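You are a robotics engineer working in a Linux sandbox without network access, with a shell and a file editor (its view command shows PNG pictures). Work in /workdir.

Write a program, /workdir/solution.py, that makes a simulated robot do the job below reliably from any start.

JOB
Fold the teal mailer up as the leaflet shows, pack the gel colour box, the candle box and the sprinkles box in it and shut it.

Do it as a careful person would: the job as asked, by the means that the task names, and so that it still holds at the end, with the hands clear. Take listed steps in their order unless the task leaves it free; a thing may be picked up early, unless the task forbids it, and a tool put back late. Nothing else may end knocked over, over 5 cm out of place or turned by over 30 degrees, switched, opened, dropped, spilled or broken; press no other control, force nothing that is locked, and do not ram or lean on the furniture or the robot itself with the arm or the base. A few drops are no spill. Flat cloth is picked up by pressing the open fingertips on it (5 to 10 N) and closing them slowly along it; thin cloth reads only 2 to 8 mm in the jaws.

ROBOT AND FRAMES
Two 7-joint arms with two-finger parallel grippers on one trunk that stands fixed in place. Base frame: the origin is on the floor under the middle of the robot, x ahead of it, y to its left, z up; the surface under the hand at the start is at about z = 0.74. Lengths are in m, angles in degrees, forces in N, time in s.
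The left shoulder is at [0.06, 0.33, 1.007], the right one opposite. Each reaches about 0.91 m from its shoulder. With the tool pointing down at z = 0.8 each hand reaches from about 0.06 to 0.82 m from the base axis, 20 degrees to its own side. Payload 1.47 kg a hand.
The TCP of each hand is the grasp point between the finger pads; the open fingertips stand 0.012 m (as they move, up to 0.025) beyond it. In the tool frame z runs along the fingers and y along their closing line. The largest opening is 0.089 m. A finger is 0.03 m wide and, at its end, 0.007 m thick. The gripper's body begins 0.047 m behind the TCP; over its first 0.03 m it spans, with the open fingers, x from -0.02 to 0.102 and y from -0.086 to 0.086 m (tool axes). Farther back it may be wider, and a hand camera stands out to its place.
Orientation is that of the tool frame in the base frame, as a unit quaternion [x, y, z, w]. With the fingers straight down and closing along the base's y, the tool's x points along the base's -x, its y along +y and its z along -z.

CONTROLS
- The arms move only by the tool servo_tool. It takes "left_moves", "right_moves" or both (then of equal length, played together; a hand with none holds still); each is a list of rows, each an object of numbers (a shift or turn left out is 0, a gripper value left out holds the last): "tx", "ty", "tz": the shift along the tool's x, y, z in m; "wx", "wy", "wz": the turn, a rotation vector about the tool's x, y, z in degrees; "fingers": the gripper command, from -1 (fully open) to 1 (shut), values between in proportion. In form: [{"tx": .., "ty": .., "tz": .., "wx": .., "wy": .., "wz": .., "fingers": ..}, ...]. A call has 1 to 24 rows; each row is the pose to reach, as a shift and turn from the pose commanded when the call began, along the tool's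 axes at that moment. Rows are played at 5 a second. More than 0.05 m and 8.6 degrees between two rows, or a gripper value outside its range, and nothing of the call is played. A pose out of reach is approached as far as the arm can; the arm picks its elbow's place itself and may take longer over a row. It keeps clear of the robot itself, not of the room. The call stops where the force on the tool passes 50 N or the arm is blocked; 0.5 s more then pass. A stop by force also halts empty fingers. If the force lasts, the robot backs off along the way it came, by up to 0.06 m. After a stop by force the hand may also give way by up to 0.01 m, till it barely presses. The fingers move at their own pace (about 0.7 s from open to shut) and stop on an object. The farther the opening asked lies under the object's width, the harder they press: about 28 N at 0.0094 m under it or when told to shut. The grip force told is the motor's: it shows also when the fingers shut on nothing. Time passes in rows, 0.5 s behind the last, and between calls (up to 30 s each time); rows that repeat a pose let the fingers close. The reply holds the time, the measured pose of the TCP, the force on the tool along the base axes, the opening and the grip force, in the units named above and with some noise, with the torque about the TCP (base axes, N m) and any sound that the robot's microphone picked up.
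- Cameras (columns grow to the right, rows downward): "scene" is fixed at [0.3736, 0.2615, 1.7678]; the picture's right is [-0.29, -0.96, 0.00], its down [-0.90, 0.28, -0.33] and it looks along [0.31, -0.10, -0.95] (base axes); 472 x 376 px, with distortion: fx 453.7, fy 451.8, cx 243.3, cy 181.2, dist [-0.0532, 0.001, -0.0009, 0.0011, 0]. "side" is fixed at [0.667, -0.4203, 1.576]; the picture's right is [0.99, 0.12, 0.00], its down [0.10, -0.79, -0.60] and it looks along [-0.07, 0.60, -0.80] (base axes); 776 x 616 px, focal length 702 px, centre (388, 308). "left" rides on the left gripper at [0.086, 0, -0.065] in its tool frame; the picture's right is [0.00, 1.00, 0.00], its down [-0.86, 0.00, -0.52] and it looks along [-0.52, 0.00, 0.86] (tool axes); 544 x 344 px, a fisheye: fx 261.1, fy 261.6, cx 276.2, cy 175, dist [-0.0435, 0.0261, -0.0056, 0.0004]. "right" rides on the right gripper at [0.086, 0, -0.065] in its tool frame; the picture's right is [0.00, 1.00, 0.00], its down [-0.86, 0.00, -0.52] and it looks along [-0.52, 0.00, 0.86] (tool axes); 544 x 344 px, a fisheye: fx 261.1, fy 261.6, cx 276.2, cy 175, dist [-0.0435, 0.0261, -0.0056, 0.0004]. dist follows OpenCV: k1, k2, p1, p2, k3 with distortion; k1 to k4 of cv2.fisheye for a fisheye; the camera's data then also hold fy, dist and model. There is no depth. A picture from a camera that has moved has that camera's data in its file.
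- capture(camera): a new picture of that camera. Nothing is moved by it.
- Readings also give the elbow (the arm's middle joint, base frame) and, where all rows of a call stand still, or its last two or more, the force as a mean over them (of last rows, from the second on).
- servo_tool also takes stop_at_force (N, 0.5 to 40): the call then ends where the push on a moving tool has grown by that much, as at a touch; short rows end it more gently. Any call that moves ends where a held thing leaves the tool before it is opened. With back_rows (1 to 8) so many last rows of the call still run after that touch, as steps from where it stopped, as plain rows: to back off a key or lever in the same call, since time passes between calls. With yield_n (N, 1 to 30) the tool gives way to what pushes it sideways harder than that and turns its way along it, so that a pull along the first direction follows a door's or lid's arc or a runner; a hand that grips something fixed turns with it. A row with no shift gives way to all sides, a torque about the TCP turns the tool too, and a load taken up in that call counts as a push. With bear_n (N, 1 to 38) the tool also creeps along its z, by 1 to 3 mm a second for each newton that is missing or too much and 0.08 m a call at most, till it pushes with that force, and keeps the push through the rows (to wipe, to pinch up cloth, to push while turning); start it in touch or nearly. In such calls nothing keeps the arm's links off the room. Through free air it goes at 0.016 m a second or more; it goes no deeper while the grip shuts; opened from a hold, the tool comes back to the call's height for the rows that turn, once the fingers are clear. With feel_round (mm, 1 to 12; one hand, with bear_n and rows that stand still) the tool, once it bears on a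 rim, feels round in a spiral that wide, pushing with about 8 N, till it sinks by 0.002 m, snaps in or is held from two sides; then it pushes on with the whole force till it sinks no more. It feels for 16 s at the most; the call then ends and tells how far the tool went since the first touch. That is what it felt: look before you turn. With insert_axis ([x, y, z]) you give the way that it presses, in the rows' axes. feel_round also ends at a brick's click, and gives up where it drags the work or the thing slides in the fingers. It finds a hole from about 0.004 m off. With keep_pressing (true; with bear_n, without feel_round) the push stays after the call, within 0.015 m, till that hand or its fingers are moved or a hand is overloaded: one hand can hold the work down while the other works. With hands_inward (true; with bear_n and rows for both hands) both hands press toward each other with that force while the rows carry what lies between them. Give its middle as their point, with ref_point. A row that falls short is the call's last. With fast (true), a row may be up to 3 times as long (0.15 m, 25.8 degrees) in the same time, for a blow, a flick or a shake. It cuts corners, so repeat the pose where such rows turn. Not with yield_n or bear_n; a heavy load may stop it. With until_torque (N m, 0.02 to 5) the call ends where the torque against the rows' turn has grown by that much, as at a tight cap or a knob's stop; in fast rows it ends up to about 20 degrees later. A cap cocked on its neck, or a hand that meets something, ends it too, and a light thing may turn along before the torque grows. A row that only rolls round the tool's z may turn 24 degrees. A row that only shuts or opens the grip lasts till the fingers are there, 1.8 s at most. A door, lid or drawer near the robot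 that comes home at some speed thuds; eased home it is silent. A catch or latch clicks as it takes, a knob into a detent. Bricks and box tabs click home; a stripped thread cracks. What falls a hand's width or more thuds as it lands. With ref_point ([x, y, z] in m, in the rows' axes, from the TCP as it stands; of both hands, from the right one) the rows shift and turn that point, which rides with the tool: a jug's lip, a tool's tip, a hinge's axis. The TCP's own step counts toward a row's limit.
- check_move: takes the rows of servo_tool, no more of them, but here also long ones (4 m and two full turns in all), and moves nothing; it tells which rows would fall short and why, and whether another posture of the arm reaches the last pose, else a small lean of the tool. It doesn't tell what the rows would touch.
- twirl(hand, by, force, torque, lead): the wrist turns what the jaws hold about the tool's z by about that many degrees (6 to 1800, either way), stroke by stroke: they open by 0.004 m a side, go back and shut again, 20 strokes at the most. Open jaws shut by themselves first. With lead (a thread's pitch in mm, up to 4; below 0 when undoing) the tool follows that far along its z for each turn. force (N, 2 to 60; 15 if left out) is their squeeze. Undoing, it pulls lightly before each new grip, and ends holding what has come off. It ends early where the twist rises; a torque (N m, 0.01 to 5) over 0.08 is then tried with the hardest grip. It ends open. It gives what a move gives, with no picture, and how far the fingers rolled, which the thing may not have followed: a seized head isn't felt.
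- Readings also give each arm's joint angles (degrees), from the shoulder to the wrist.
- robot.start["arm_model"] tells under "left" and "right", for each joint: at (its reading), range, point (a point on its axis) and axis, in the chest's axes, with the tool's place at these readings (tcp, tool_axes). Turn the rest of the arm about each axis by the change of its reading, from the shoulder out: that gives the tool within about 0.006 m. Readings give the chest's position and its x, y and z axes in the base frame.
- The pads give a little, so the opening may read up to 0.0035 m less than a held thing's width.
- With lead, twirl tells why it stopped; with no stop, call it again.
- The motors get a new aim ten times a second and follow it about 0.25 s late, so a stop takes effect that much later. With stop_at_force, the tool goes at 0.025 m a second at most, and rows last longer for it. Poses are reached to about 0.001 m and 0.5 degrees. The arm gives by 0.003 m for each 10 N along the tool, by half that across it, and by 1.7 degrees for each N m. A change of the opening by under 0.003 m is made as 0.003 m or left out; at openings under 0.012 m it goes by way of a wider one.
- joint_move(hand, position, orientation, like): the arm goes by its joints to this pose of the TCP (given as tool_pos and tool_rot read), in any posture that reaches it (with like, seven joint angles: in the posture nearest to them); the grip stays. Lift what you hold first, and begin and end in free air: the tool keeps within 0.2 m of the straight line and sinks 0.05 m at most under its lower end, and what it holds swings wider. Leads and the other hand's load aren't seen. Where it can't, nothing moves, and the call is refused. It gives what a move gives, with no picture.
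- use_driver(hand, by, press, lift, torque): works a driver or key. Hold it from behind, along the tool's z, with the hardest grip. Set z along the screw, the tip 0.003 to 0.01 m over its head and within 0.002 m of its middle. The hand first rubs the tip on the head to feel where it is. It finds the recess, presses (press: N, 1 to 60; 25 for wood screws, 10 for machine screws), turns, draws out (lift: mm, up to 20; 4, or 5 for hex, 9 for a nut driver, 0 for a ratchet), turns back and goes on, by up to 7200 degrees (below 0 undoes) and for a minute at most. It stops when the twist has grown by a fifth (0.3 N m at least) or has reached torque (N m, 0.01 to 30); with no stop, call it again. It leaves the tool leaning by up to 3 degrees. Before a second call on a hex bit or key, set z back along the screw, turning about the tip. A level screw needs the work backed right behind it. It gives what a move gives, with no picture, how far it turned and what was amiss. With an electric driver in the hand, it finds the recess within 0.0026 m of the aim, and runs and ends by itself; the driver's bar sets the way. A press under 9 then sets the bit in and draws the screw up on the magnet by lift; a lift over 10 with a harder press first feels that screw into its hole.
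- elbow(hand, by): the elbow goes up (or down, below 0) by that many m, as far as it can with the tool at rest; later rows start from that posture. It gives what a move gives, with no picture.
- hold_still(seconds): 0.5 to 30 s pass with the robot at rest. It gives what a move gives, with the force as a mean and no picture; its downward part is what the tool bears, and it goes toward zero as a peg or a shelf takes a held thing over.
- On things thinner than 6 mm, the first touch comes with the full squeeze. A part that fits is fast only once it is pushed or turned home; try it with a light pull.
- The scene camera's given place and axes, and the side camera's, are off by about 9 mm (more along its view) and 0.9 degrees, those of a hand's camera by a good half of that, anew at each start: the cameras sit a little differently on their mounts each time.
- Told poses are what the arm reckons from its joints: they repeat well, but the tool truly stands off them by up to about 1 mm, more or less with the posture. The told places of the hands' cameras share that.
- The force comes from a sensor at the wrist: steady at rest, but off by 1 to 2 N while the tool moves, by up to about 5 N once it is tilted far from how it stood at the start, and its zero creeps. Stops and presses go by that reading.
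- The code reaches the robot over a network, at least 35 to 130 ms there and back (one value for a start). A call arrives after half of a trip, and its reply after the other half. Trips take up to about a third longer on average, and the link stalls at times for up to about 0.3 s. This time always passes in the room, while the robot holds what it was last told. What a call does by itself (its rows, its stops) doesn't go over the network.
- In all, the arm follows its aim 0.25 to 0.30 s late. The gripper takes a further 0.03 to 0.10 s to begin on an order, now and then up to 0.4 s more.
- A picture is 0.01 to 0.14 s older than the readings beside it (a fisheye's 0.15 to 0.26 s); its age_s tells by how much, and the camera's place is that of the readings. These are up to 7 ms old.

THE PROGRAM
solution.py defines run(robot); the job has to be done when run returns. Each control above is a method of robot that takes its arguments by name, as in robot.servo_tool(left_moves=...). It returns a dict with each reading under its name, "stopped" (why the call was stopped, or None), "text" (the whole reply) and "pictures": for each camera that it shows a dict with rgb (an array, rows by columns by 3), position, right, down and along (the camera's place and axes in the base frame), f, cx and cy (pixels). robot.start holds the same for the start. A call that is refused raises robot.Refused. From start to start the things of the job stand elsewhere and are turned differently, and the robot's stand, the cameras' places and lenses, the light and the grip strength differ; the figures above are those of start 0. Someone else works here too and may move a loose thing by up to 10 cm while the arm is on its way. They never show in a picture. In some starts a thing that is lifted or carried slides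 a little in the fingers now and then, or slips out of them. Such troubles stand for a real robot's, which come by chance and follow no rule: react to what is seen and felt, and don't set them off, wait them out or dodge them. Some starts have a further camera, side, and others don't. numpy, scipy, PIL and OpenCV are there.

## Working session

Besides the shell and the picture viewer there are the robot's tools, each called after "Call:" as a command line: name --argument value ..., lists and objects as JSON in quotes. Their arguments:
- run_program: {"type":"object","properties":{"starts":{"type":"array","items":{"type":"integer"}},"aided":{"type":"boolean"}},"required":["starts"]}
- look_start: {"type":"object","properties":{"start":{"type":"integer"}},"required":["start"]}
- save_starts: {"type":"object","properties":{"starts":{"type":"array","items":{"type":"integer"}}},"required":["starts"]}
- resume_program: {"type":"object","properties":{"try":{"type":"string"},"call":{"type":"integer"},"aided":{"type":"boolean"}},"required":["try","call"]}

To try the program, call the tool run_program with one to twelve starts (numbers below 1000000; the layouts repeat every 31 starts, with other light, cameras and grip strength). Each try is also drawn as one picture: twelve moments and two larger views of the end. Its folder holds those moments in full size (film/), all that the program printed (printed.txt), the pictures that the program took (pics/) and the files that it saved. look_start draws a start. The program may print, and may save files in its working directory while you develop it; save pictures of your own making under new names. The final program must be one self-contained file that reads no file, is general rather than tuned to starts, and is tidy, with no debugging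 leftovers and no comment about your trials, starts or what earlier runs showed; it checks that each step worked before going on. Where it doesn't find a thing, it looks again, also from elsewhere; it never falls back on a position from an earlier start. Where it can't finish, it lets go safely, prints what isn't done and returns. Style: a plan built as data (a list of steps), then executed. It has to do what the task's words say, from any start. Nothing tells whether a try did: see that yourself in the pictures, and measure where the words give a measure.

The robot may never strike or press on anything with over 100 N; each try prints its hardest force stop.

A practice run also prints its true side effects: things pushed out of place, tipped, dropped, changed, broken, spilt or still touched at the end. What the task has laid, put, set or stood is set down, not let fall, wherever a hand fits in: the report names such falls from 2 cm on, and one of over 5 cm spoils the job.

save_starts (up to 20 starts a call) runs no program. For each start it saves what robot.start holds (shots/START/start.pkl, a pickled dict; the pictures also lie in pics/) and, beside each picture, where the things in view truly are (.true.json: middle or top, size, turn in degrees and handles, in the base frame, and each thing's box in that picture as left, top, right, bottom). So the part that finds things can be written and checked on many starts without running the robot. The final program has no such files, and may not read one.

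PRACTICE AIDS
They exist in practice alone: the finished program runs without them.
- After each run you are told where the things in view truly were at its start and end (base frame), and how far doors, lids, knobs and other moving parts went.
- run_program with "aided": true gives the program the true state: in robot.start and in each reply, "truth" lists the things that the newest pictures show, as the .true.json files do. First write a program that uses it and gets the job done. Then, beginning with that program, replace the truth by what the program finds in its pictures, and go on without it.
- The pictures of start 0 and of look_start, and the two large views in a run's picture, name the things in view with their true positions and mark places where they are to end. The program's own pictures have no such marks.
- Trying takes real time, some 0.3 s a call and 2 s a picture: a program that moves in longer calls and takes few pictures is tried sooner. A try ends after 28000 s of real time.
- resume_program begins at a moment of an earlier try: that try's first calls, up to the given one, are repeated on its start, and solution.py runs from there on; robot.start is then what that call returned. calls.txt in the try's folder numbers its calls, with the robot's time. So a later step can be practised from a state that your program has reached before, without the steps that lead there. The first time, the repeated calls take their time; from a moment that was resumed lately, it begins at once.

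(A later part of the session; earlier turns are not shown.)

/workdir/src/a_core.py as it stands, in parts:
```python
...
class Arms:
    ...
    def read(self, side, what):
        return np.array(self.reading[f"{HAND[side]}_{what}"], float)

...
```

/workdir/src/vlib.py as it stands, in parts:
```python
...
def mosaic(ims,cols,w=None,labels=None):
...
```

```bash
cd /workdir/src; cat b_4bench.py; cat vlib.py; cat d_dev.py; cat mk rs sm; cat fake.py
```

```text
# ----------------------------------------------------------------------- handling the mailer

HOLDING = attitude(-Y, front=8)

SURVEY = [  # where the two hands look from: x, y, height and the heading of the camera
    ((340, 330, 190, -150), (330, -90, 250, 170)),
    ((560, 360, 240, 25), (550, -40, 170, -20)),
    ((400, 420, 250, 120), (440, -110, 240, -100)),
]


def overhead(x, y, height, heading):
    return BASE.pose([x, y, height], attitude(rot(Z, heading) @ X), OPEN)


class Bench:
    """What is known of the mailer, and the moves that many steps share."""

    def __init__(self, robot):
        self.arms, self.eyes = Arms(robot), Eyes(robot)
        self.frame = self.room = self.holder = None
        self.angles, self.locked = {}, set()

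    def angle(self, *fold):
        return self.angles.get(fold if len(fold) > 1 else fold[0], 0)

    def look(self, *changed):
        """Bring the mailer's place and folds up to date, and tell how far it has moved."""
        views, before = self.eyes.views(), self.frame
        result = track(views, before, self.angles, changed, self.locked)
        if result[0] < 0.8:
            elsewhere = track(views, search(views, before, self.angles, 130, 42), self.angles, changed, self.locked)
            result = elsewhere if elsewhere[0] > result[0] + 0.1 else result
        require(result[0] > 0.5, "the mailer does not look as it should")
        _, self.frame, self.angles = result
        return np.linalg.norm(self.frame.origin - before.origin) + 2 * abs(wrap(self.frame.yaw - before.yaw))

    def confirm(self, fold, expected, least):
        """Check by sight that a fold has stayed."""
        self.angles[fold] = expected
        self.look(fold)
        require(self.angles[fold] >= least, f"the fold {fold} stands at only {self.angles[fold]:.0f} degrees")

    def at(self, *args):
        return self.frame.pose(*args)

    def go(self, side, way, **pace):
        self.arms.move({side: way}, **pace)

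    def beside(self, pose, by):
        return shifted(pose, self.frame.R @ by)

    def raised(self, side, by, width=None):
        return shifted(self.arms.aim[side], self.frame.R @ by, width)

    def behind(self, panel, point, angles, R):
        """The pose that touches the outer face of `panel`, at this point of the flat blank, under these folds."""
        turn, shift = folded({**self.angles, **angles})[panel]
        return self.frame.touching(turn @ [*point, CARD / 2] + shift, -turn[:, 2], R)

    def outward(self, side, point):
        """The level direction from a shoulder to a point."""
        return unit((point - self.arms.chain[side].points[0]) * [1, 1, 0])

    def approach(self, side, way, looking=True, **pace):
        """Follow `way()` to just short of the mailer, and anew if the mailer then turns out to stand elsewhere."""
        for _ in range(3):
            self.go(side, way(), **pace)
            self.arms.tare(side)
            if not looking or self.look() < 10:
                return
        raise Failed("the mailer does not stay in place")

    def press_harder(self, side, force):
        """Shift the aim of a hand that is in touch, so that it presses straight down with this force."""
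        missing = force * Z - self.arms.force(side)
        self.go(side, [shifted(self.arms.aim[side], -self.arms.give(side, missing))] * 3, step=4)

    def bear_down(self, side, touch, force):
        """From just above `touch`, press straight down there and stay."""
        self.go(side, [touch] + [shifted(touch, -self.arms.give(side, force * Z) - Z)] * 3, step=7)
        for _ in range(5):
            if abs(self.arms.force(side)[2] - force) < 0.2 * force:
                return
            self.press_harder(side, force)
        require(self.arms.force(side)[2] > 0.6 * force, "the hand did not come to bear on the mailer")

    def pin(self, side, spot, R, force, over=100, looking=True):
        """Pin the card to the table at `spot`, coming over from where the hand is at this height."""
        def touch(height):
            return shifted(self.frame.touching(np.r_[spot, CARD / 2], Z, R), height * Z)

        self.approach(side, lambda: [self.raised(side, max(0, touch(over).p[2] - self.arms.aim[side].p[2]) * Z),
                                     touch(over), touch(22)], looking)
        self.bear_down(side, touch(0), force)
        require(self.arms.measured(side).p[2] < touch(6).p[2], "the card does not lie on the table")
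        self.holder = side

    def pinch(self, side, grip, thickness):
        self.go(side, [grip] * 3, step=20)
        require(abs(self.arms.width(side) - thickness) < 0.6 * thickness, "the fingers missed the card")

    def clamp(self, side, y, z, thickness, R=HOLDING):
        """Pinch what stands upright at this side of the floor, from above."""
        self.approach(side, lambda: backed(self.at([side * 105, y, z], R, 50), 95 - z))
        self.go(side, [backed(self.at([side * 105, y, z], R, 40), depth) for depth in (80 - z, 0)], step=20)
        self.pinch(side, self.at([side * 105, y, z], R), thickness)
        self.holder = side

    def let_go(self, side):
        here = self.arms.measured(side)._replace(width=35)
        self.go(side, [here._replace(width=self.arms.aim[side].width), here, here, backed(here, 85)])
        if self.holder == side:
            self.holder = None

    def turn_hand(self, side, R):
        """Go up and aside into free air and take a new attitude there, in the arm's plain posture."""
        aim = self.arms.aim[side]
        aside = self.at([side * 290, -20, 200], attitude(aim.R[:, 0] @ self.frame.R * [1, 1, 0]), aim.width)
        self.go(side, [shifted(aim, max(0, aside.p[2] - aim.p[2]) * Z), aside])
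        self.arms.travel(side, aside._replace(R=self.frame.R @ R))

    def footprint(self):
        """The low parts of the mailer, with room for a finger beside each side wall that is still to be raised."""
        points = SHAPE.place(BASE, self.angles)[0][::2] - BASE.origin
        fingers = [(side * 272, y, 0) for side in HAND for y in (-30, 0, 30) if ("outer", side) not in self.locked]
        return np.array([*points[points[:, 2] < 40], *fingers])

    def room_near(self, x, y, yaw, also=(), farthest=310):
        """The nearest place that has room for the mailer, and for these further points of its frame."""
        options = [(Frame(x + dx, y + dy, yaw), abs(dx) + abs(dy) / 2)
                   for dx in range(-30, 31, 10) for dy in range(-30, farthest - y + 1, 10)]
        return self.room.choose(options, np.array([*self.footprint(), *also]))

    def slide(self, side, goal):
        """Take the mailer, which this hand has hold of, over the table to `goal`."""
        path = self.room.path(self.frame, goal, self.footprint())
        self.go(side, [self.frame.carried(self.arms.aim[side], frame) for frame in path], step=20, turn=5)
        self.frame = goal

    def withdraw(self):
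        """Let go of everything without dropping it, and take both hands up and aside."""
        self.holder = None
        for side in sorted(HAND, key=lambda side: np.linalg.norm(self.arms.read(side, "force"))):
            with suppress(Failed, self.arms.robot.Refused):
                self.go(side, self.arms.measured(side)._replace(width=self.arms.aim[side].width))
                width = self.arms.width(side)
                for _ in range(3 * (width > max(40, self.arms.aim[side].width + 5))):
                    if self.arms.feel(side, shifted(self.arms.aim[side], -65 * Z), 3):
                        break
                here = self.arms.aim[side]._replace(width=min(OPEN, width + 14) if width > 1.5 else 0)
                low = here.p[2] < TABLE + 190
                self.go(side, [here, here, backed(here, 90 * low)], step=20)
        for side in HAND if self.frame else ():
            with suppress(Failed, self.arms.robot.Refused):
                self.turn_hand(side, attitude())

    def view_from(self, side, height, lean):
        self.turn_hand(side, attitude(side * X))
        self.go(side, self.at([side * 205, 0, height], attitude(side * X, right=side * lean), OPEN))

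    def take_stock(self):
        """See anew, from both sides, where the mailer is and how all its folds stand."""
        for side in HAND:
            self.view_from(side, 160, 22)
        self.look(*(fold for fold in PANELS if fold != "floor" and fold not in self.locked))
        for side in HAND:
            self.turn_hand(side, attitude())
import pickle,json,glob,sys,os,time
for f in ['a_core.py']+sorted(glob.glob('/workdir/src/b_*.py'))+['c_job.py']: exec(compile(open(os.path.join('/workdir/src',f)).read(),f,'exec'))
exec(open('/workdir/src/e_truth.py').read())
np.set_printoptions(precision=1,suppress=True,linewidth=200)
log=print;nm=None
def shot(s):
    st=pickle.load(open(f'/workdir/shots/{s}/start.pkl','rb'));T={}
    for f in glob.glob(f'/workdir/shots/{s}/pics/*.true.json'):
        for t in json.load(open(f))['things']: T[t['name']]=dict(t,seen=0)
    return st,T
class TT:
    def __init__(s,T): s.T=T
def mosaic(ims,cols,w=None,labels=None):
    out=[]
    for i,im in enumerate(ims):
        im=np.ascontiguousarray(np.uint8(np.clip(im,0,255))[...,::-1])
        if w:
            h=int(w*ims[0].shape[0]/ims[0].shape[1]);s=min(w/im.shape[1],h/im.shape[0]);r=cv2.resize(im,None,fx=s,fy=s,interpolation=cv2.INTER_AREA)[:h,:w];im=np.zeros((h,w,3),np.uint8);im[:r.shape[0],:r.shape[1]]=r
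        if labels: cv2.putText(im,str(labels[i]),(3,12),0,.4,(0,0,255),1)
        out.append(im)
    while len(out)%cols: out.append(out[0]*0)
    cv2.imwrite('/workdir/v/a.png',np.vstack([np.hstack(out[i:i+cols]) for i in range(0,len(out),cols)]))
def looks(run): return pickle.load(open(f'/workdir/runs/{run}/looks.pkl','rb'))
def nm(n): return n if isinstance(n,str) else n[0]+''.join({-1:'-',1:'+'}[v] for v in n[1:])
def overlay(v,frame,angles):
    im=np.ascontiguousarray(v.picture['rgb']).copy();px=v.project(SHAPE.place(frame,angles)[0])
    for i in range(len(PANELS)): cv2.polylines(im,[np.int32(np.clip(px[SHAPE.panel==i],-3000,3000)*8)],True,(255,0,255),1,cv2.LINE_AA,3)
    return im
def ferr(f,t): return np.r_[t.to_local(f.origin)[:2],wrap(f.yaw-t.yaw)]
def pic(run,n,name):
    p=json.load(open(f'/workdir/runs/{run}/pics/{n:03d}_{name}.json'));p['rgb']=cv2.imread(f'/workdir/runs/{run}/pics/{n:03d}_{name}.png')[...,::-1].copy();return p
def views_of(run,L):
    e=Eyes(None);e.mounts,e.tints=L['mounts'],L['tints']
    return e.develop([View(c,pic(run,L['n']-2+i,c)) for i,c in enumerate(Eyes.CAMERAS)])
def look_at(run,n):
    L=[l for l in looks(run) if l['n']==n][0];return L,views_of(run,L)
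def pic(run,n,name):
    d=f'/workdir/runs/{run}/';caps=[int(l.split()[0]) for l in open(d+'calls.txt') if 'capture' in l]
    fs=[f for f in sorted(glob.glob(d+'pics/*.png')) if '/000_' not in f];f=fs[caps.index(n)-len(caps)];assert name in f,f
    p=json.load(open(f[:-3]+'json'));p['rgb']=cv2.imread(f)[...,::-1].copy();return p

# ================================================================= DEV HARNESS
import pickle
LOG=open('log.txt','w')
def log(*a):
    LOG.write(' '.join(map(str,a))+'\n');LOG.flush()
np.set_printoptions(precision=1,suppress=True,linewidth=200)
class Spy:
    def __init__(s,robot):
        s.r=robot;s.Refused=robot.Refused;s.start=dict(robot.start);s.T={};s.n=0;s.data=[];s.looks=[];s.fake=type(robot).__name__=='Fake';s.job=None
        s.resumed='arm_model' not in s.start or s.start.get('clock',0)>0
        s.take(s.start)
    def take(s,r):
        for t in r.get('truth') or []: s.T[t['name']]=dict(t,seen=s.n)
    def angles(s,r=None):
        ts=r.get('truth') or [] if r else s.T.values()
        return ' '.join('%s=%.0f'%(''.join(w[0] for w in t['name'].split()[2:]),t['now']) for t in sorted(ts,key=lambda t:t['name']) if abs(t.get('now',0))>1.5)
    def note(s,r,kind):
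        import sys
        s.n+=1;s.take(r);f=sys._getframe(2);who=[]
        while f and len(who)<1:
            if f.f_code.co_name not in('move','travel','picture','go','wait','feel'): who.append('%s:%d'%(f.f_code.co_name,f.f_lineno-f.f_code.co_firstlineno))
            f=f.f_back
        m=s.T.get('teal mailer',{})
        if 'clock' in r and 'left_force' in r:
            M=s.job.frame.R if s.job and s.job.frame else np.eye(3)
            F=lambda h:'%.0f,%.0f,%.0f'%tuple(np.round(M.T@r[h+'_force'])+0.)
            extra=[l for l in r['text'].split('\n') if 'short' in l or 'stopped' in l or 'heard' in l or 'click' in l]
            a=s.angles(r);old=getattr(s,'olda',{});new=dict(x.split('=') for x in a.split())
            for t in r.get('truth') or []:
                if 'now' in t: new.setdefault(''.join(w[0] for w in t['name'].split()[2:]),'0')
            for t in r.get('truth') or []:
                if t['name'] in ITEMS or 'board' in t['name']: new[t['name'][:3]]='%d,%d,%d/%d/%d'%(*[round(v*500)*2 for v in t['centre']],t['yaw'],t['tilt'])
            ch=' '.join('%s=%s'%kv for kv in new.items() if old.get(kv[0],'0')!=kv[1]);old.update(new);s.olda=old
            mm='m%s,%s,%s/%d/%d'%(*[int(v*1000) for v in m['centre']],m['yaw'],m['tilt']) if m else ''
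            log('#%d t%.0f'%(s.n,r['clock']),kind+who[0],mm if mm!=getattr(s,'oldm','') else '',ch,'L',F('left'),'R',F('right'),*[e[:230] for e in extra]);s.oldm=mm
        s.data.append((s.n,who[0],{k:v for k,v in r.items() if k not in('pictures',)},{k:tuple(v) for k,v in s.job.arms.aim.items()} if s.job else None))
        return r
    def servo_tool(s,**k): return s.note(s.r.servo_tool(**k),'')
    def hold_still(s,**k): return s.note(s.r.hold_still(**k),'W ')
    def joint_move(s,**k):
        try: return s.note(s.r.joint_move(**k),'J ')
        except s.Refused as e: s.n+=1;log('#%d refused'%s.n,k['hand'],e);raise
    def elbow(s,**k):
        q=s.job.arms.reading[k['hand']+'_joint angles']
        try: r=s.note(s.r.elbow(**k),'E ');log('note elbow',k['hand'],*np.int32(q),'->',*np.int32(r[k['hand']+'_joint angles']),r['stopped'] or '');return r
        except s.Refused as e: s.n+=1;log('#%d refused'%s.n,k['hand'],e);raise
    def capture(s,**k): return s.note(s.r.capture(**k),'P ')
    def check_move(s,**k): s.n+=1;return s.r.check_move(**k)
_chain=Chain.__init__
def _init(self,start,hand): _chain(self,start if 'arm_model' in start and not start.get('clock') else START0,hand)
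Chain.__init__=_init

def state_of(job):
    return dict(frame=job.frame and (*job.frame.origin[:2],job.frame.yaw),angles=dict(job.angles),locked=set(job.locked),holder=job.holder,mounts=dict(job.eyes.mounts),tints=dict(job.eyes.tints),
        aim={k:tuple(v) for k,v in job.arms.aim.items()},zero=dict(job.arms.zero),extra={k:v for k,v in vars(job).items() if isinstance(v,(int,float,bool,str))})
def nm(n): return n if isinstance(n,str) else n[0][:2]+''.join({-1:'-',1:'+'}[v] for v in n[1:])
class Stop(BaseException): pass
_run=run
def dev_run(robot,first=0,last=None,offset=0,state=None,sub=0,maxfail=4):
    global require,print,STEP,PLAN,locate,track,SPY
    import sys,time as _t,base64,zlib
    SPY=spy=Spy(robot);spy.n=offset;states=[];fails=[0]
    def print(*a):
        log('PRINT',*a)
        if a[0].startswith('Could'):
            fails[0]+=1
            if fails[0]>=maxfail: raise Stop
    if spy.fake: require=lambda c,m:None
    init=Job.__init__
    def job_init(job,r):
        init(job,r);spy.job=job
        if state:
            S,room=pickle.loads(zlib.decompress(base64.b64decode(state)))
            job.frame=Frame(*S['frame']);job.angles,job.locked,job.holder=S['angles'],S['locked'],S['holder'];job.eyes.mounts,job.eyes.tints=S['mounts'],S['tints']
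            job.arms.aim={k:Pose(*v) for k,v in S['aim'].items()};job.arms.zero=S['zero'];vars(job).update(S['extra'])
            job.room=Room.__new__(Room);vars(job.room).update(room)
        if spy.fake: fake_setup(job,spy)
    Job.__init__=job_init
    look=Job.look;_track=track;shares=[]
    def track(*a):
        r=_track(*a);shares.append(r[0]);return r
    def logged_look(job,*changed):
        S=state_of(job);t0=_t.process_time();shares.clear();f=sys._getframe(1)
        while f.f_code.co_name in('confirm','approach','pin','clamp'): f=f.f_back
        try: return look(job,*changed)
        finally:
            spy.looks.append(dict(S,n=spy.n,who=f.f_code.co_name,changed=changed,T=dict(spy.T),after=state_of(job)))
            txt='look #%d %s ag %s %.1fs'%(spy.n,f.f_code.co_name,'/'.join('%.2f'%x for x in shares),_t.process_time()-t0)
            if 'teal mailer' in spy.T:
                tf,ta=true_frame(spy),true_angles(spy)
                log(txt,'err %.1f,%.1f,%.1f'%(*tf.to_local(job.frame.origin)[:2],wrap(job.frame.yaw-tf.yaw)),*['%s=%.0f(%.0f)'%(nm(k),job.angles.get(k,0),v) for k,v in ta.items() if k in changed or abs(job.angles.get(k,0)-v)>6 and k not in job.locked])
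            else: log(txt,'at %.0f,%.0f,%.0f'%(*job.frame.origin[:2],job.frame.yaw),*['%s=%.0f'%(nm(k),v) for k,v in job.angles.items() if k in changed or abs(S['angles'].get(k,0)-v)>5])
    if not spy.fake:
        Job.look=logged_look
        _locate=locate
        def locate(view,item,foot,*a):
            r=_locate(view,item,foot,*a);name=[k for k,v in ITEMS.items() if v==item][0];t=spy.T.get(name)
            log('look #%d'%spy.n,view.name,name[:3],'foot',foot,r and '%.0f,%.0f,%.0f'%(*r.origin[:2],r.yaw),'err %.1f,%.1f,%.1f'%(*(r.origin[:2]-np.array(t['centre'][:2])*1000),wrap(r.yaw-t['yaw'],180)) if t and r else '')
            return r
    def wrapped(i,j,action):
        def f(job,*a):
            global STEP
            STEP=i;states.append(dict(state_of(job),n=spy.n,stage=i,sub=j,who=action.__name__))
            log('== %d.%d'%(i,j),action.__name__,*a,'#%d'%spy.n,'t%.0f'%job.arms.reading['clock'],'|',spy.angles() if j==0 and not spy.fake else '');action(job,*a)
        return f
    PLAN=[(name,[(wrapped(i,j,a),*r) for j,(a,*r) in enumerate(steps)]) for i,(name,steps) in enumerate(PLAN)][first:last]
    if sub:
        def skipping(a,once=[]):
            def f(job,*r):
                if a in once: a(job,*r)
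                once.append(a)
            return f
        PLAN[0][1][:sub]=[(skipping(a),*r) for a,*r in PLAN[0][1][:sub]]
    try: _run(spy)
    except Stop: log('PRINT stopped by the harness')
    except Exception:
        import traceback;log('PRINT',traceback.format_exc())
        if spy.fake: raise
    if not spy.fake:
        spy.capture(camera='scene');log('== end',spy.angles());pickle.dump(spy.data,open('data.pkl','wb'));pickle.dump(spy.looks,open('looks.pkl','wb'))
        pickle.dump((states,spy.job.room and vars(spy.job.room)),open('states.pkl','wb'))
#!/bin/bash
# usage: mk "args of dev_run"
cd /workdir/src; cat a_core.py $(ls b_*.py 2>/dev/null) c_job.py ../dev/model0.py d_dev.py e_truth.py > ../solution.py; echo "def run(robot): dev_run(robot,$1)" >> ../solution.py
#!/usr/bin/env python3
# usage: rs rundir stage.sub[:occurrence] last [extra dev_run args]; prints the call to resume from
import sys,pickle,os,base64,zlib,numpy as np
run,at,last=sys.argv[1:4];extra=sys.argv[4:];at,_,occ=at.partition(':');i,j=map(int,at.split('.'))
states,room=pickle.load(open(f'/workdir/runs/{run}/states.pkl','rb'))
S=[s for s in states if (s['stage'],s['sub'])==(i,j)][int(occ or 0)]
room={k:np.int16(v) if isinstance(v,np.ndarray) and v.size>1000 else v for k,v in room.items()}
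os.system(f'/workdir/src/mk "{i},{last},sub={j},offset={S["n"]},state=STATE,{",".join(extra)}"')
open('/workdir/solution.py','a').write('STATE=%r\n'%base64.b64encode(zlib.compress(pickle.dumps((S,room)))))
print('resume from call',S['n'])
#!/bin/bash
# usage: sm N [lines]: stage heads and prints of the last N runs
for d in $(/workdir/src/last $1); do echo $d; grep -B${3:-1} -E '^PRINT|^== end' <(grep -v -E '^#|^look' $d/log.txt) | grep -v '^--' | tail -${2:-12} | cut -c1-230; done; date
"""Kinematic stand-in for the robot: catches errors, reach and joint limits."""
import traceback,sys,pickle,json,glob,os
import numpy as np
from scipy.spatial.transform import Rotation as Rot
import builtins
exec(open('/workdir/dev/kin.py').read())
CLEAR=os.environ.get('CLEAR');C={};exec(open('/workdir/src/clear.py').read(),C)
class Fake:
    class Refused(Exception): pass
    def __init__(s,start,G):
        s.G=G;s.start=pickle.load(open(f'/workdir/shots/{start}/start.pkl','rb'))
        T={}
        for f in glob.glob(f'/workdir/shots/{start}/pics/*.true.json'):
            for t in json.load(open(f))['things']: T[t['name']]=t
        s.T=T;s.start['truth']=list(T.values());s.fake=True
        H=('left','right')
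        s.arm={h:Arm(s.start,h) for h in H};s.q={h:s.arm[h].q0.copy() for h in H}
        if os.environ.get('FROM'):
            run,call=os.environ['FROM'].split();d=[d for d in pickle.load(open(f'/workdir/runs/{run}/data.pkl','rb')) if d[0]<=int(call) and 'left_joint angles' in d[2]][-1]
            s.q={h:np.array(d[2][h+'_joint angles']) for h in H};s.start.update({k:v for k,v in d[2].items() if k.startswith(H)},clock=1)
        s.P={h:s.arm[h].fk(s.q[h])[:2] for h in H};s.w={h:0.089 for h in H};s.t=0;s.n=0;s.trace=[];s.hits={};s.near={}
    def reply(s):
        s.n+=1
        r={'stopped':None,'text':'','clock':round(s.t,1),'truth':list(s.T.values()),'pictures':s.start['pictures']}
        for h in s.P:
            r.update({h+'_tool_pos':list(s.P[h][0]),h+'_tool_rot':list(Rot.from_matrix(s.P[h][1]).as_quat()),h+'_force':[0,0,0.],h+'_ft_torque':[0,0,0],h+'_grip_width':max(s.w[h],0.002),h+'_grasp_force':0,h+'_joint angles':[float(v) for v in s.q[h].round()]})
        return r
    def servo_tool(s,left_moves=None,right_moves=None,**k):
        mv={h:m for h,m in (('left',left_moves),('right',right_moves)) if m}
        P0=dict(s.P);bad={}
        for i in range(len(next(iter(mv.values())))):
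            for h,m in mv.items():
                r=m[i];p0,R0=P0[h]
                p=p0+R0@[r.get(a,0) for a in ('tx','ty','tz')];R=R0@Rot.from_rotvec([r.get(a,0) for a in ('wx','wy','wz')],degrees=True).as_matrix()
                s.P[h]=(p,R);s.q[h][3]=max(s.q[h][3],40);s.q[h],miss=s.arm[h].solve(p,R,s.q[h],n=15)
                if 'fingers' in r: s.w[h]=(1-r['fingers'])*0.0445
                if miss>0.002 or (s.q[h]<s.arm[h].lo).any() or (s.q[h]>s.arm[h].hi).any(): bad[h]=(i,round(miss,3),s.q[h].round())
            s.arms();s.check(mv);s.t+=0.2;s.trace.append((s.n+1,dict(s.P),{h:q.copy() for h,q in s.q.items()},dict(s.w)))
        s.ext={h:(np.minimum(s.ext[h][0],q),np.maximum(s.ext[h][1],q)) for h,q in s.q.items()} if hasattr(s,"ext") else {h:(q,q) for h,q in s.q.items()}
        if bad:
            s.nbad=getattr(s,'nbad',0)+1
            if s.who()!=getattr(s,'lastbad',''): s.lastbad=s.who(); builtins.print(' call',s.n+1,s.who(),*[(h[0],round(b[1]*1000),list(map(int,b[2]))) for h,b in bad.items()])
        s.t+=0.7;return s.reply()
    def arms(s):
        L=[]
        for h in s.q:
            p,R,P,_=s.arm[h].fk(s.q[h]);P=np.r_[P[3:5],[p-R[:,2]*.27,p-R[:,2]*.08]];L.append(np.concatenate([np.linspace(a,b,10) for a,b in zip(P,P[1:])]))
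        d=np.linalg.norm(L[0][:,None]-L[1],axis=-1).min()*1000
        if d<140:
            w=s.who();s.near[w]=min(s.near.get(w,999),int(d))
    def who(s): return [f.name for f in traceback.extract_stack()][6]+str(s.G.get("STEP",""))
    def check(s,mv):
        if not CLEAR: return
        f=sys._getframe(2)
        while f.f_code.co_name in('move','feel','go','servo_tool','<lambda>'): f=f.f_back
        job=f.f_locals['self'];who='%s:%d'%(f.f_code.co_name,f.f_lineno-f.f_code.co_firstlineno)
        L={h:job.frame.carried(C['Pose'](p*1000,R,s.w[h]*1000),C['F0']) for h,(p,R) in s.P.items()}
        for h in mv:
            for k,v in C['clearance'](L[h],job.angles,L['left' if h=='right' else 'right'],limit=6).items():
                if k[0] in('tip','finger') and not k[1].startswith('other'): k=('F',k[1])
                d=s.hits.setdefault((s.n+1,who,h[0]),{});d[k]=min(d.get(k,99),v)
    def joint_move(s,hand,position,orientation,like=None):
        p=np.array(position);R=Rot.from_quat(orientation).as_matrix()
        q,miss=s.arm[hand].solve(p,R,like if like is not None else s.q[hand])
        if miss>0.002: builtins.print('call',s.n+1,'JUMP MISS',hand,miss)
        path=np.array([s.arm[hand].fk(x)[0] for x in np.linspace(s.q[hand],q,15)]);dev=path-np.linspace(path[0],path[-1],15)
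        if os.environ.get('SWING'): builtins.print(' swing',s.who(),hand,np.int32(dev.min(0)*1000),np.int32(dev.max(0)*1000),np.int32(s.q[hand]),np.int32(q))
        s.t+=1+np.abs(q-s.q[hand]).max()/55;s.q[hand]=q;s.P[hand]=(p,R);return s.reply()
    def elbow(s,hand,by):
        for sw in np.linspace(s.q[hand][2],0,6): s.q[hand],miss=s.arm[hand].solve(*s.P[hand],s.q[hand],sw)
        s.t+=1.5;return s.reply()
    def capture(s,camera): return s.reply()
    def hold_still(s,seconds): s.t+=seconds;return s.reply()
if __name__=='__main__':
    os.makedirs('/tmp/fk',exist_ok=True);os.chdir('/tmp/fk')
    for st in sys.argv[1:]:
        G={};exec(compile(open('/workdir/solution.py').read(),'/workdir/solution.py','exec'),G)
        f=Fake(int(st),G);G['TRAY']=eval(os.environ.get('TRAY','None'));G['GOAL']=eval(os.environ.get('GOAL','None'));G['Job'].bear_down=lambda j,side,touch,force:j.go(side,touch,step=7);G['run'](f);print(st,'t',round(f.t),G['SPY'].job.goals if hasattr(G['SPY'].job,'goals') else '',*[(h[0],list(map(int,a)),list(map(int,b))) for h,(a,b) in f.ext.items() if os.environ.get('EXT')],{k:v for k,v in f.near.items() if v<125} or '')
        for k,d in f.hits.items():
            if k[0]>=int(CLEAR): print(*k,' '.join('%s/%s=%.0f'%(*a,v) for a,v in d.items()))
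```

```bash
cd /workdir/runs/051_start81; cat printed.txt | tail -20; ls pics | tail -30; grep -n "candle" log.txt | tail -5 | cut -c1-400
```

```text
307_scene.json
307_scene.png
308_left.json
308_left.png
309_right.json
309_right.png
315_right.json
315_right.png
316_scene.json
316_scene.png
318_right.json
318_right.png
320_right.json
320_right.png
338_scene.json
338_scene.png
339_left.json
339_left.png
340_right.json
340_right.png
346_right.json
346_right.png
347_scene.json
347_scene.png
349_right.json
349_right.png
351_right.json
351_right.png
362_scene.json
362_scene.png
257:== 9.0 pick candle box #292 t480 | bw=89 fw=90 lbe=90 lfe=90 liw=94 low=90 lwt=86 l=-12 rbe=90 rfe=90 riw=96 row=90 rwt=83
266:PRINT Could not pack the candle box: the fingers met something beside the candle box
286:== 9.0 pick candle box #322 t524 | bw=89 fw=90 lbe=90 lfe=90 liw=94 low=90 lwt=86 l=-12 rbe=90 rfe=90 riw=96 row=90 rwt=83
295:PRINT Could not pack the candle box: the fingers met something beside the candle box
304:PRINT Not done: pack the candle box; pack the sprinkles box; fold the flap and the right wing; fold the left wing; shut the lid
```

```bash
cd /workdir/src; sed -n 225,270p ../runs/051_start81/log.txt | cut -c1-220; cat e_truth.py; cat b_2vision.py | head -120; python3 - <<'E'
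exec(open('vlib.py').read())
r='/workdir/runs/051_start81/pics/'
mosaic([cv2.imread(r+f)[...,::-1] for f in ('315_right.png','316_scene.png','318_right.png','320_right.png')],2,544)
E
```

```text
#260 t433 push_aside:11   L 0,-1,0 R 0,0,0
#261 t434 seen_in_tray:3   L 0,0,0 R 0,0,0
look #262 right gel foot 3.0 485,191,-1 err 2.7,1.3,-0.9
== 9.0 pick candle box #262 t434 | bw=89 fw=90 lbe=90 lfe=90 liw=94 low=90 lwt=86 l=-12 rbe=90 rfe=90 riw=96 row=90 rwt=83
#263 t437 find:4   L 0,0,0 R 0,0,0
look #265 right can foot 8.0 598,-296,80 err 0.9,-2.7,-0.1
#266 t442 pick:6   L 0,0,0 R 0,0,0
look #267 right can foot 8.0 595,-292,80 err -1.7,1.4,0.4
#268 t443 pick:6  can=568,-288,756/77/0 L 0,-1,0 R 1,0,0
look #269 right can foot 8.0 566,-285,77 err -0.6,1.7,0.2
#270 t444 pick:12   L 0,-1,0 R 0,0,0
#271 t446 pick:13   L 0,0,0 R 1,0,1 stopped in row 8 (right hand): the force on the tool changed by as much as was asked; the commanded pose now lies on the row's line, as far along as the tool got
PRINT Could not pack the candle box: the fingers met something beside the candle box
#272 t448 withdraw:5   L 0,0,0 R 1,0,1
#273 t450 withdraw:12   L 0,0,0 R 1,0,1
#274 t450 withdraw:5   L 0,0,0 R 1,0,1
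#275 t453 withdraw:12   L 0,-1,0 R 1,0,0
#276 t455 turn_hand:4   L 1,0,0 R 1,0,0
#277 t457 J turn_hand:5   L 1,0,0 R 1,0,0
#278 t459 turn_hand:4   L 0,0,0 R 1,0,0
#279 t461 J turn_hand:5   L 1,0,0 R 0,0,0
#280 t462 turn_hand:4   L 0,0,0 R 0,0,0
#281 t465 J turn_hand:5   L 0,0,0 R 0,0,0
#282 t466 view_from:2   L 0,0,0 R 0,1,0
#283 t467 turn_hand:4   L 0,0,0 R 1,0,0
#284 t470 J turn_hand:5   L 0,0,0 R 1,0,0
#285 t471 view_from:2   L 0,0,0 R 0,1,0
look #288 take_stock ag 0.99 0.9s err 0.2,-0.3,-0.1 wa-=90(90) wa+=87(89) lid=-10(-12) flap=0(-1) wi-=2(0) wi+=-0(-1)
#289 t474 turn_hand:4   L 1,0,0 R 0,0,-1
#290 t476 J turn_hand:5   L 0,0,0 R 0,0,-1
#291 t478 turn_hand:4   L 0,0,0 R 1,0,0
#292 t480 J turn_hand:5   L 0,0,0 R 1,1,0
== 9.0 pick candle box #292 t480 | bw=89 fw=90 lbe=90 lfe=90 liw=94 low=90 lwt=86 l=-12 rbe=90 rfe=90 riw=96 row=90 rwt=83
#293 t485 find:4   L 0,0,0 R 0,1,0
look #295 right can foot 8.0 571,-291,78 err 3.6,-4.2,1.3
#296 t488 pick:6   L 0,0,0 R 1,0,0
look #297 right can foot 8.0 567,-285,77 err -0.5,1.6,0.4
#298 t490 pick:6   L 0,0,0 R 1,0,0
look #299 right can foot 8.0 567,-286,77 err -0.1,1.1,0.2
#300 t491 pick:12   L 0,0,0 R 1,1,0
#301 t493 pick:13   L 0,0,0 R 1,0,1 stopped in row 7 (right hand): the force on the tool changed by as much as was asked; the commanded pose now lies on the row's line, as far along as the tool got
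PRINT Could not pack the candle box: the fingers met something beside the candle box
#302 t494 withdraw:5   L 0,0,0 R 0,0,1
#303 t495 withdraw:12   L 0,0,0 R 0,0,1
#304 t496 withdraw:5   L 0,0,0 R 0,0,1
#305 t498 withdraw:12   L 0,0,0 R 1,0,0
def true_frame(spy):
    T=spy.T;m=T['teal mailer'];A=[[0,0]];B=[m['centre'][:2]]
    for n,p in (('front wall',(0,-66.5)),('back wall',(0,66.5)),('left outer wall',(-108.3,0)),('right outer wall',(108.3,0))):
        t=T.get('teal mailer '+n)
        if t and t['seen']==m['seen']: A.append(p);B.append(t['pivot'][:2])
    A=np.array(A,float);B=np.array(B)*1000;a=A-A.mean(0);b=B-B.mean(0)
    w=(a*a).sum();yaw=m['yaw']
    if w>1: yaw+=wrap(np.degrees(np.arctan2((a[:,0]*b[:,1]-a[:,1]*b[:,0]).sum(),(a*b).sum()))-yaw)*w/(w+57**2)
    return Frame(*(B.mean(0)-rot(Z,yaw)[:2,:2]@A.mean(0)),yaw)
TRUE_NAME={('wall',-1):'front wall',('wall',1):'back wall','lid':'lid','flap':'tuck flap'}
for _s in HAND:
    TRUE_NAME.update({k:HAND[_s]+' '+v for k,v in {('ear',_s,-1):'front ear',('ear',_s,1):'back ear',('wing',_s):'lid wing',('outer',_s):'outer wall',('top',_s):'wall top',('inner',_s):'inner wall'}.items()})
def true_angles(spy): return {k:spy.T['teal mailer '+v]['now'] for k,v in TRUE_NAME.items() if 'teal mailer '+v in spy.T}
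def fake_setup(job,spy):
    global locate,footing
    views=[View(n,spy.start['pictures'][n]) for n in Eyes.CAMERAS];job.eyes.learn_tints(views);job.eyes.develop(views)
    f0=true_frame(spy);room=Room(views*2,f0)
    def survey(job):
        for stands in SURVEY:
            for side,stand in zip(HAND,stands): job.arms.travel(side,overhead(*stand))
    job.frame=f0;job.room=room
    if globals().get('GOAL'):
        choose=room.choose
        room.choose=lambda o,f:Frame(*GOAL) if STEP==1 else choose(o,f)
    if globals().get('TRAY'):
        job.frame=Frame(*TRAY);job.angles={k:90 for k in PANELS if k[0] in('wall','ear','outer','top','inner')}
    if PLAN[0][0].startswith('find'): PLAN[0][1][0]=(survey,)
    job.look=lambda *a:0;job.eyes.views=lambda c=('x',):[None]*len(c)
    def locate(view,item,foot,near,distance):
        t=[spy.T[k] for k,v in ITEMS.items() if v==item][0]
        if foot==CARD: return Frame(*job.frame.to_base([{'white':-24,'yellow':24,'pink':0}[item.colour]*(2.6 if spy.__dict__.setdefault(item.colour,spy.n)<spy.n else 1),4,0])[:2],job.frame.yaw+90)
        return Frame(*np.array(t['centre'][:2])*1000,t['yaw']) if foot==BOARD else None
    footing=lambda *a:BOARD
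    job.press_harder=lambda *a:None
    slide=job.slide
    def logged(side,goal):
        job.goals=getattr(job,'goals','')+' %d,%d,%d'%(*goal.origin[:2],goal.yaw);slide(side,goal)
    job.slide=logged


# ------------------------------------------------------------------------------------ vision

WOOD = np.array([1.0, 0.80, 0.58])  # the tint to which every camera's picture of the table is balanced
MOUNT_DOUBT = [7, 7, 9, 0.7, 0.7, 0.7]


class View:
    """One picture, the place it was taken from, and what colour each pixel is."""

    def __init__(self, name, picture):
        self.name, self.picture = name, picture
        self.rgb = picture["rgb"].astype(np.float32)
        self.focal = np.array([picture["f"], picture.get("fy", picture["f"])])
        self.centre = np.array([picture["cx"], picture["cy"]])
        self.correct(np.zeros(6))

    def correct(self, error):
        """Allow for the camera sitting off its told place by this shift and turn, in its own axes."""
        told = Rotation.from_matrix(np.array([self.picture[axis] for axis in ("right", "down", "along")]).T)
        self.position = np.array(self.picture["position"]) * 1000 + told.apply(error[:3])
        self.axes = (told * Rotation.from_rotvec(error[3:], degrees=True)).as_matrix()

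    def project(self, points):
        x, y, z = np.moveaxis((points - self.position) @ self.axes, -1, 0)
        if self.picture.get("model") == "fisheye":
            r = np.hypot(x, y) + 1e-9
            theta = np.arctan2(r, z)
            scale = theta * np.polyval([*self.picture["dist"][::-1], 1], np.minimum(theta, 1.2) ** 2) / r
            x, y = x * scale, y * scale
        else:
            k1, k2, p1, p2, k3 = self.picture.get("dist", np.zeros(5))
            x, y = x / z, y / z
            r2 = np.minimum(x * x + y * y, 0.7)
            scale = 1 + r2 * (k1 + r2 * (k2 + r2 * k3))
            x, y = (x * scale + 2 * p1 * x * y + p2 * (r2 + 2 * x * x),
                    y * scale + p1 * (r2 + 2 * y * y) + 2 * p2 * x * y)
        return np.stack([x, y], -1) * self.focal + self.centre

    def table_tint(self):
        """The median colour of the wood in view."""
        spots = np.stack(np.meshgrid(np.arange(380, 800, 6), np.arange(-400, 600, 6), [TABLE]), -1)
        colours = sample(self.rgb, self.project(spots)).reshape(-1, 3)
        red, green, blue = colours.T
        wooden = (red > 1.1 * green) & (green > 1.15 * blue) & (blue > 25) & (red < 253)
        require(wooden.sum() > 200, f"the {self.name} camera does not show the table")
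        return np.median(colours[wooden], axis=0)

    def classify(self, tint):
        """Balance the colours by the table's tint, and mark teal card and bare wood."""
        self.balanced = cv2.GaussianBlur(self.rgb, (0, 0), 0.6) * np.float32(WOOD / tint)
        red, green, blue = np.moveaxis(self.balanced, -1, 0)
        self.contrast = green - red
        self.teal = (green > 1.25 * red + 0.015) & (blue > 1.1 * red)
        self.wood = (green < 0.9 * red) & (green > 0.68 * red) & (blue < 0.76 * red) & (blue > 0.38 * red) & (red > 0.2)
        self.merit = np.float32(self.teal) - self.wood


class Eyes:
    """The cameras that every start has, with the tint and the mounting error of each."""

    CAMERAS = "scene", "left", "right"

    def __init__(self, robot):
        self.robot, self.tints = robot, {}
        self.mounts = {name: np.zeros(6) for name in self.CAMERAS}

    def shoot(self, cameras=CAMERAS):
        time.sleep(0.3)  # a picture is older than the pose that comes with it
        return [View(name, self.robot.capture(camera=name)["pictures"][name]) for name in cameras]

    def learn_tints(self, views):
        self.tints = {name: np.median([view.table_tint() for view in views if view.name == name], axis=0)
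                      for name in self.CAMERAS}

    def develop(self, views):
        for view in views:
            view.correct(self.mounts[view.name])
            view.classify(self.tints[view.name])
        return views

    def views(self, cameras=CAMERAS):
        return self.develop(self.shoot(cameras))


def sample(image, pixels):
    """The image's values at these pixel places, interpolated, and 0 outside it."""
    if image.ndim == 3:
        return np.stack([sample(image[..., channel], pixels) for channel in range(3)], -1)
    return map_coordinates(np.float32(image), [pixels[..., 1], pixels[..., 0]], order=1)


def facing(view, points, normals):
    """Points in the middle of the card, moved onto the face that the camera sees."""
    return points + CARD / 2 * normals * np.sign(np.sum((view.position - points) * normals, axis=1))[:, None]


def cover(view, pixels):
    """The part of the picture that the mailer covers, given the pixels of its edge points."""
    covered = np.zeros(view.teal.shape, np.uint8)
    for i in range(len(PANELS)):
        cv2.fillPoly(covered, [np.int32(pixels[SHAPE.panel == i] * 8)], 1, shift=3)
    return covered


def silhouette(view, frame, angles):
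    """The edge points on the mailer's outline in this view: number, pixel, outward direction and pixels per mm."""
    points, ways, normals = SHAPE.place(frame, angles)
    points = facing(view, points, normals)
    pixels = view.project(points)
    along = view.project(points + ways) - pixels
    out = along[:, ::-1] * [1, -1] / (np.linalg.norm(along, axis=1, keepdims=True) + 1e-9)
    covered = cover(view, pixels)
    side = sample(covered, pixels - 2.5 * out) - sample(covered, pixels + 2.5 * out)
    in_view = np.all((pixels > 4) & (pixels < np.array(covered.shape[::-1]) - 5), axis=1)
    on = np.flatnonzero((np.abs(side) > 0.9) & in_view)
    scale = view.focal[0] / np.linalg.norm(points[on] - view.position, axis=1)
    return on, pixels[on], out[on] * np.sign(side[on])[:, None], scale
```

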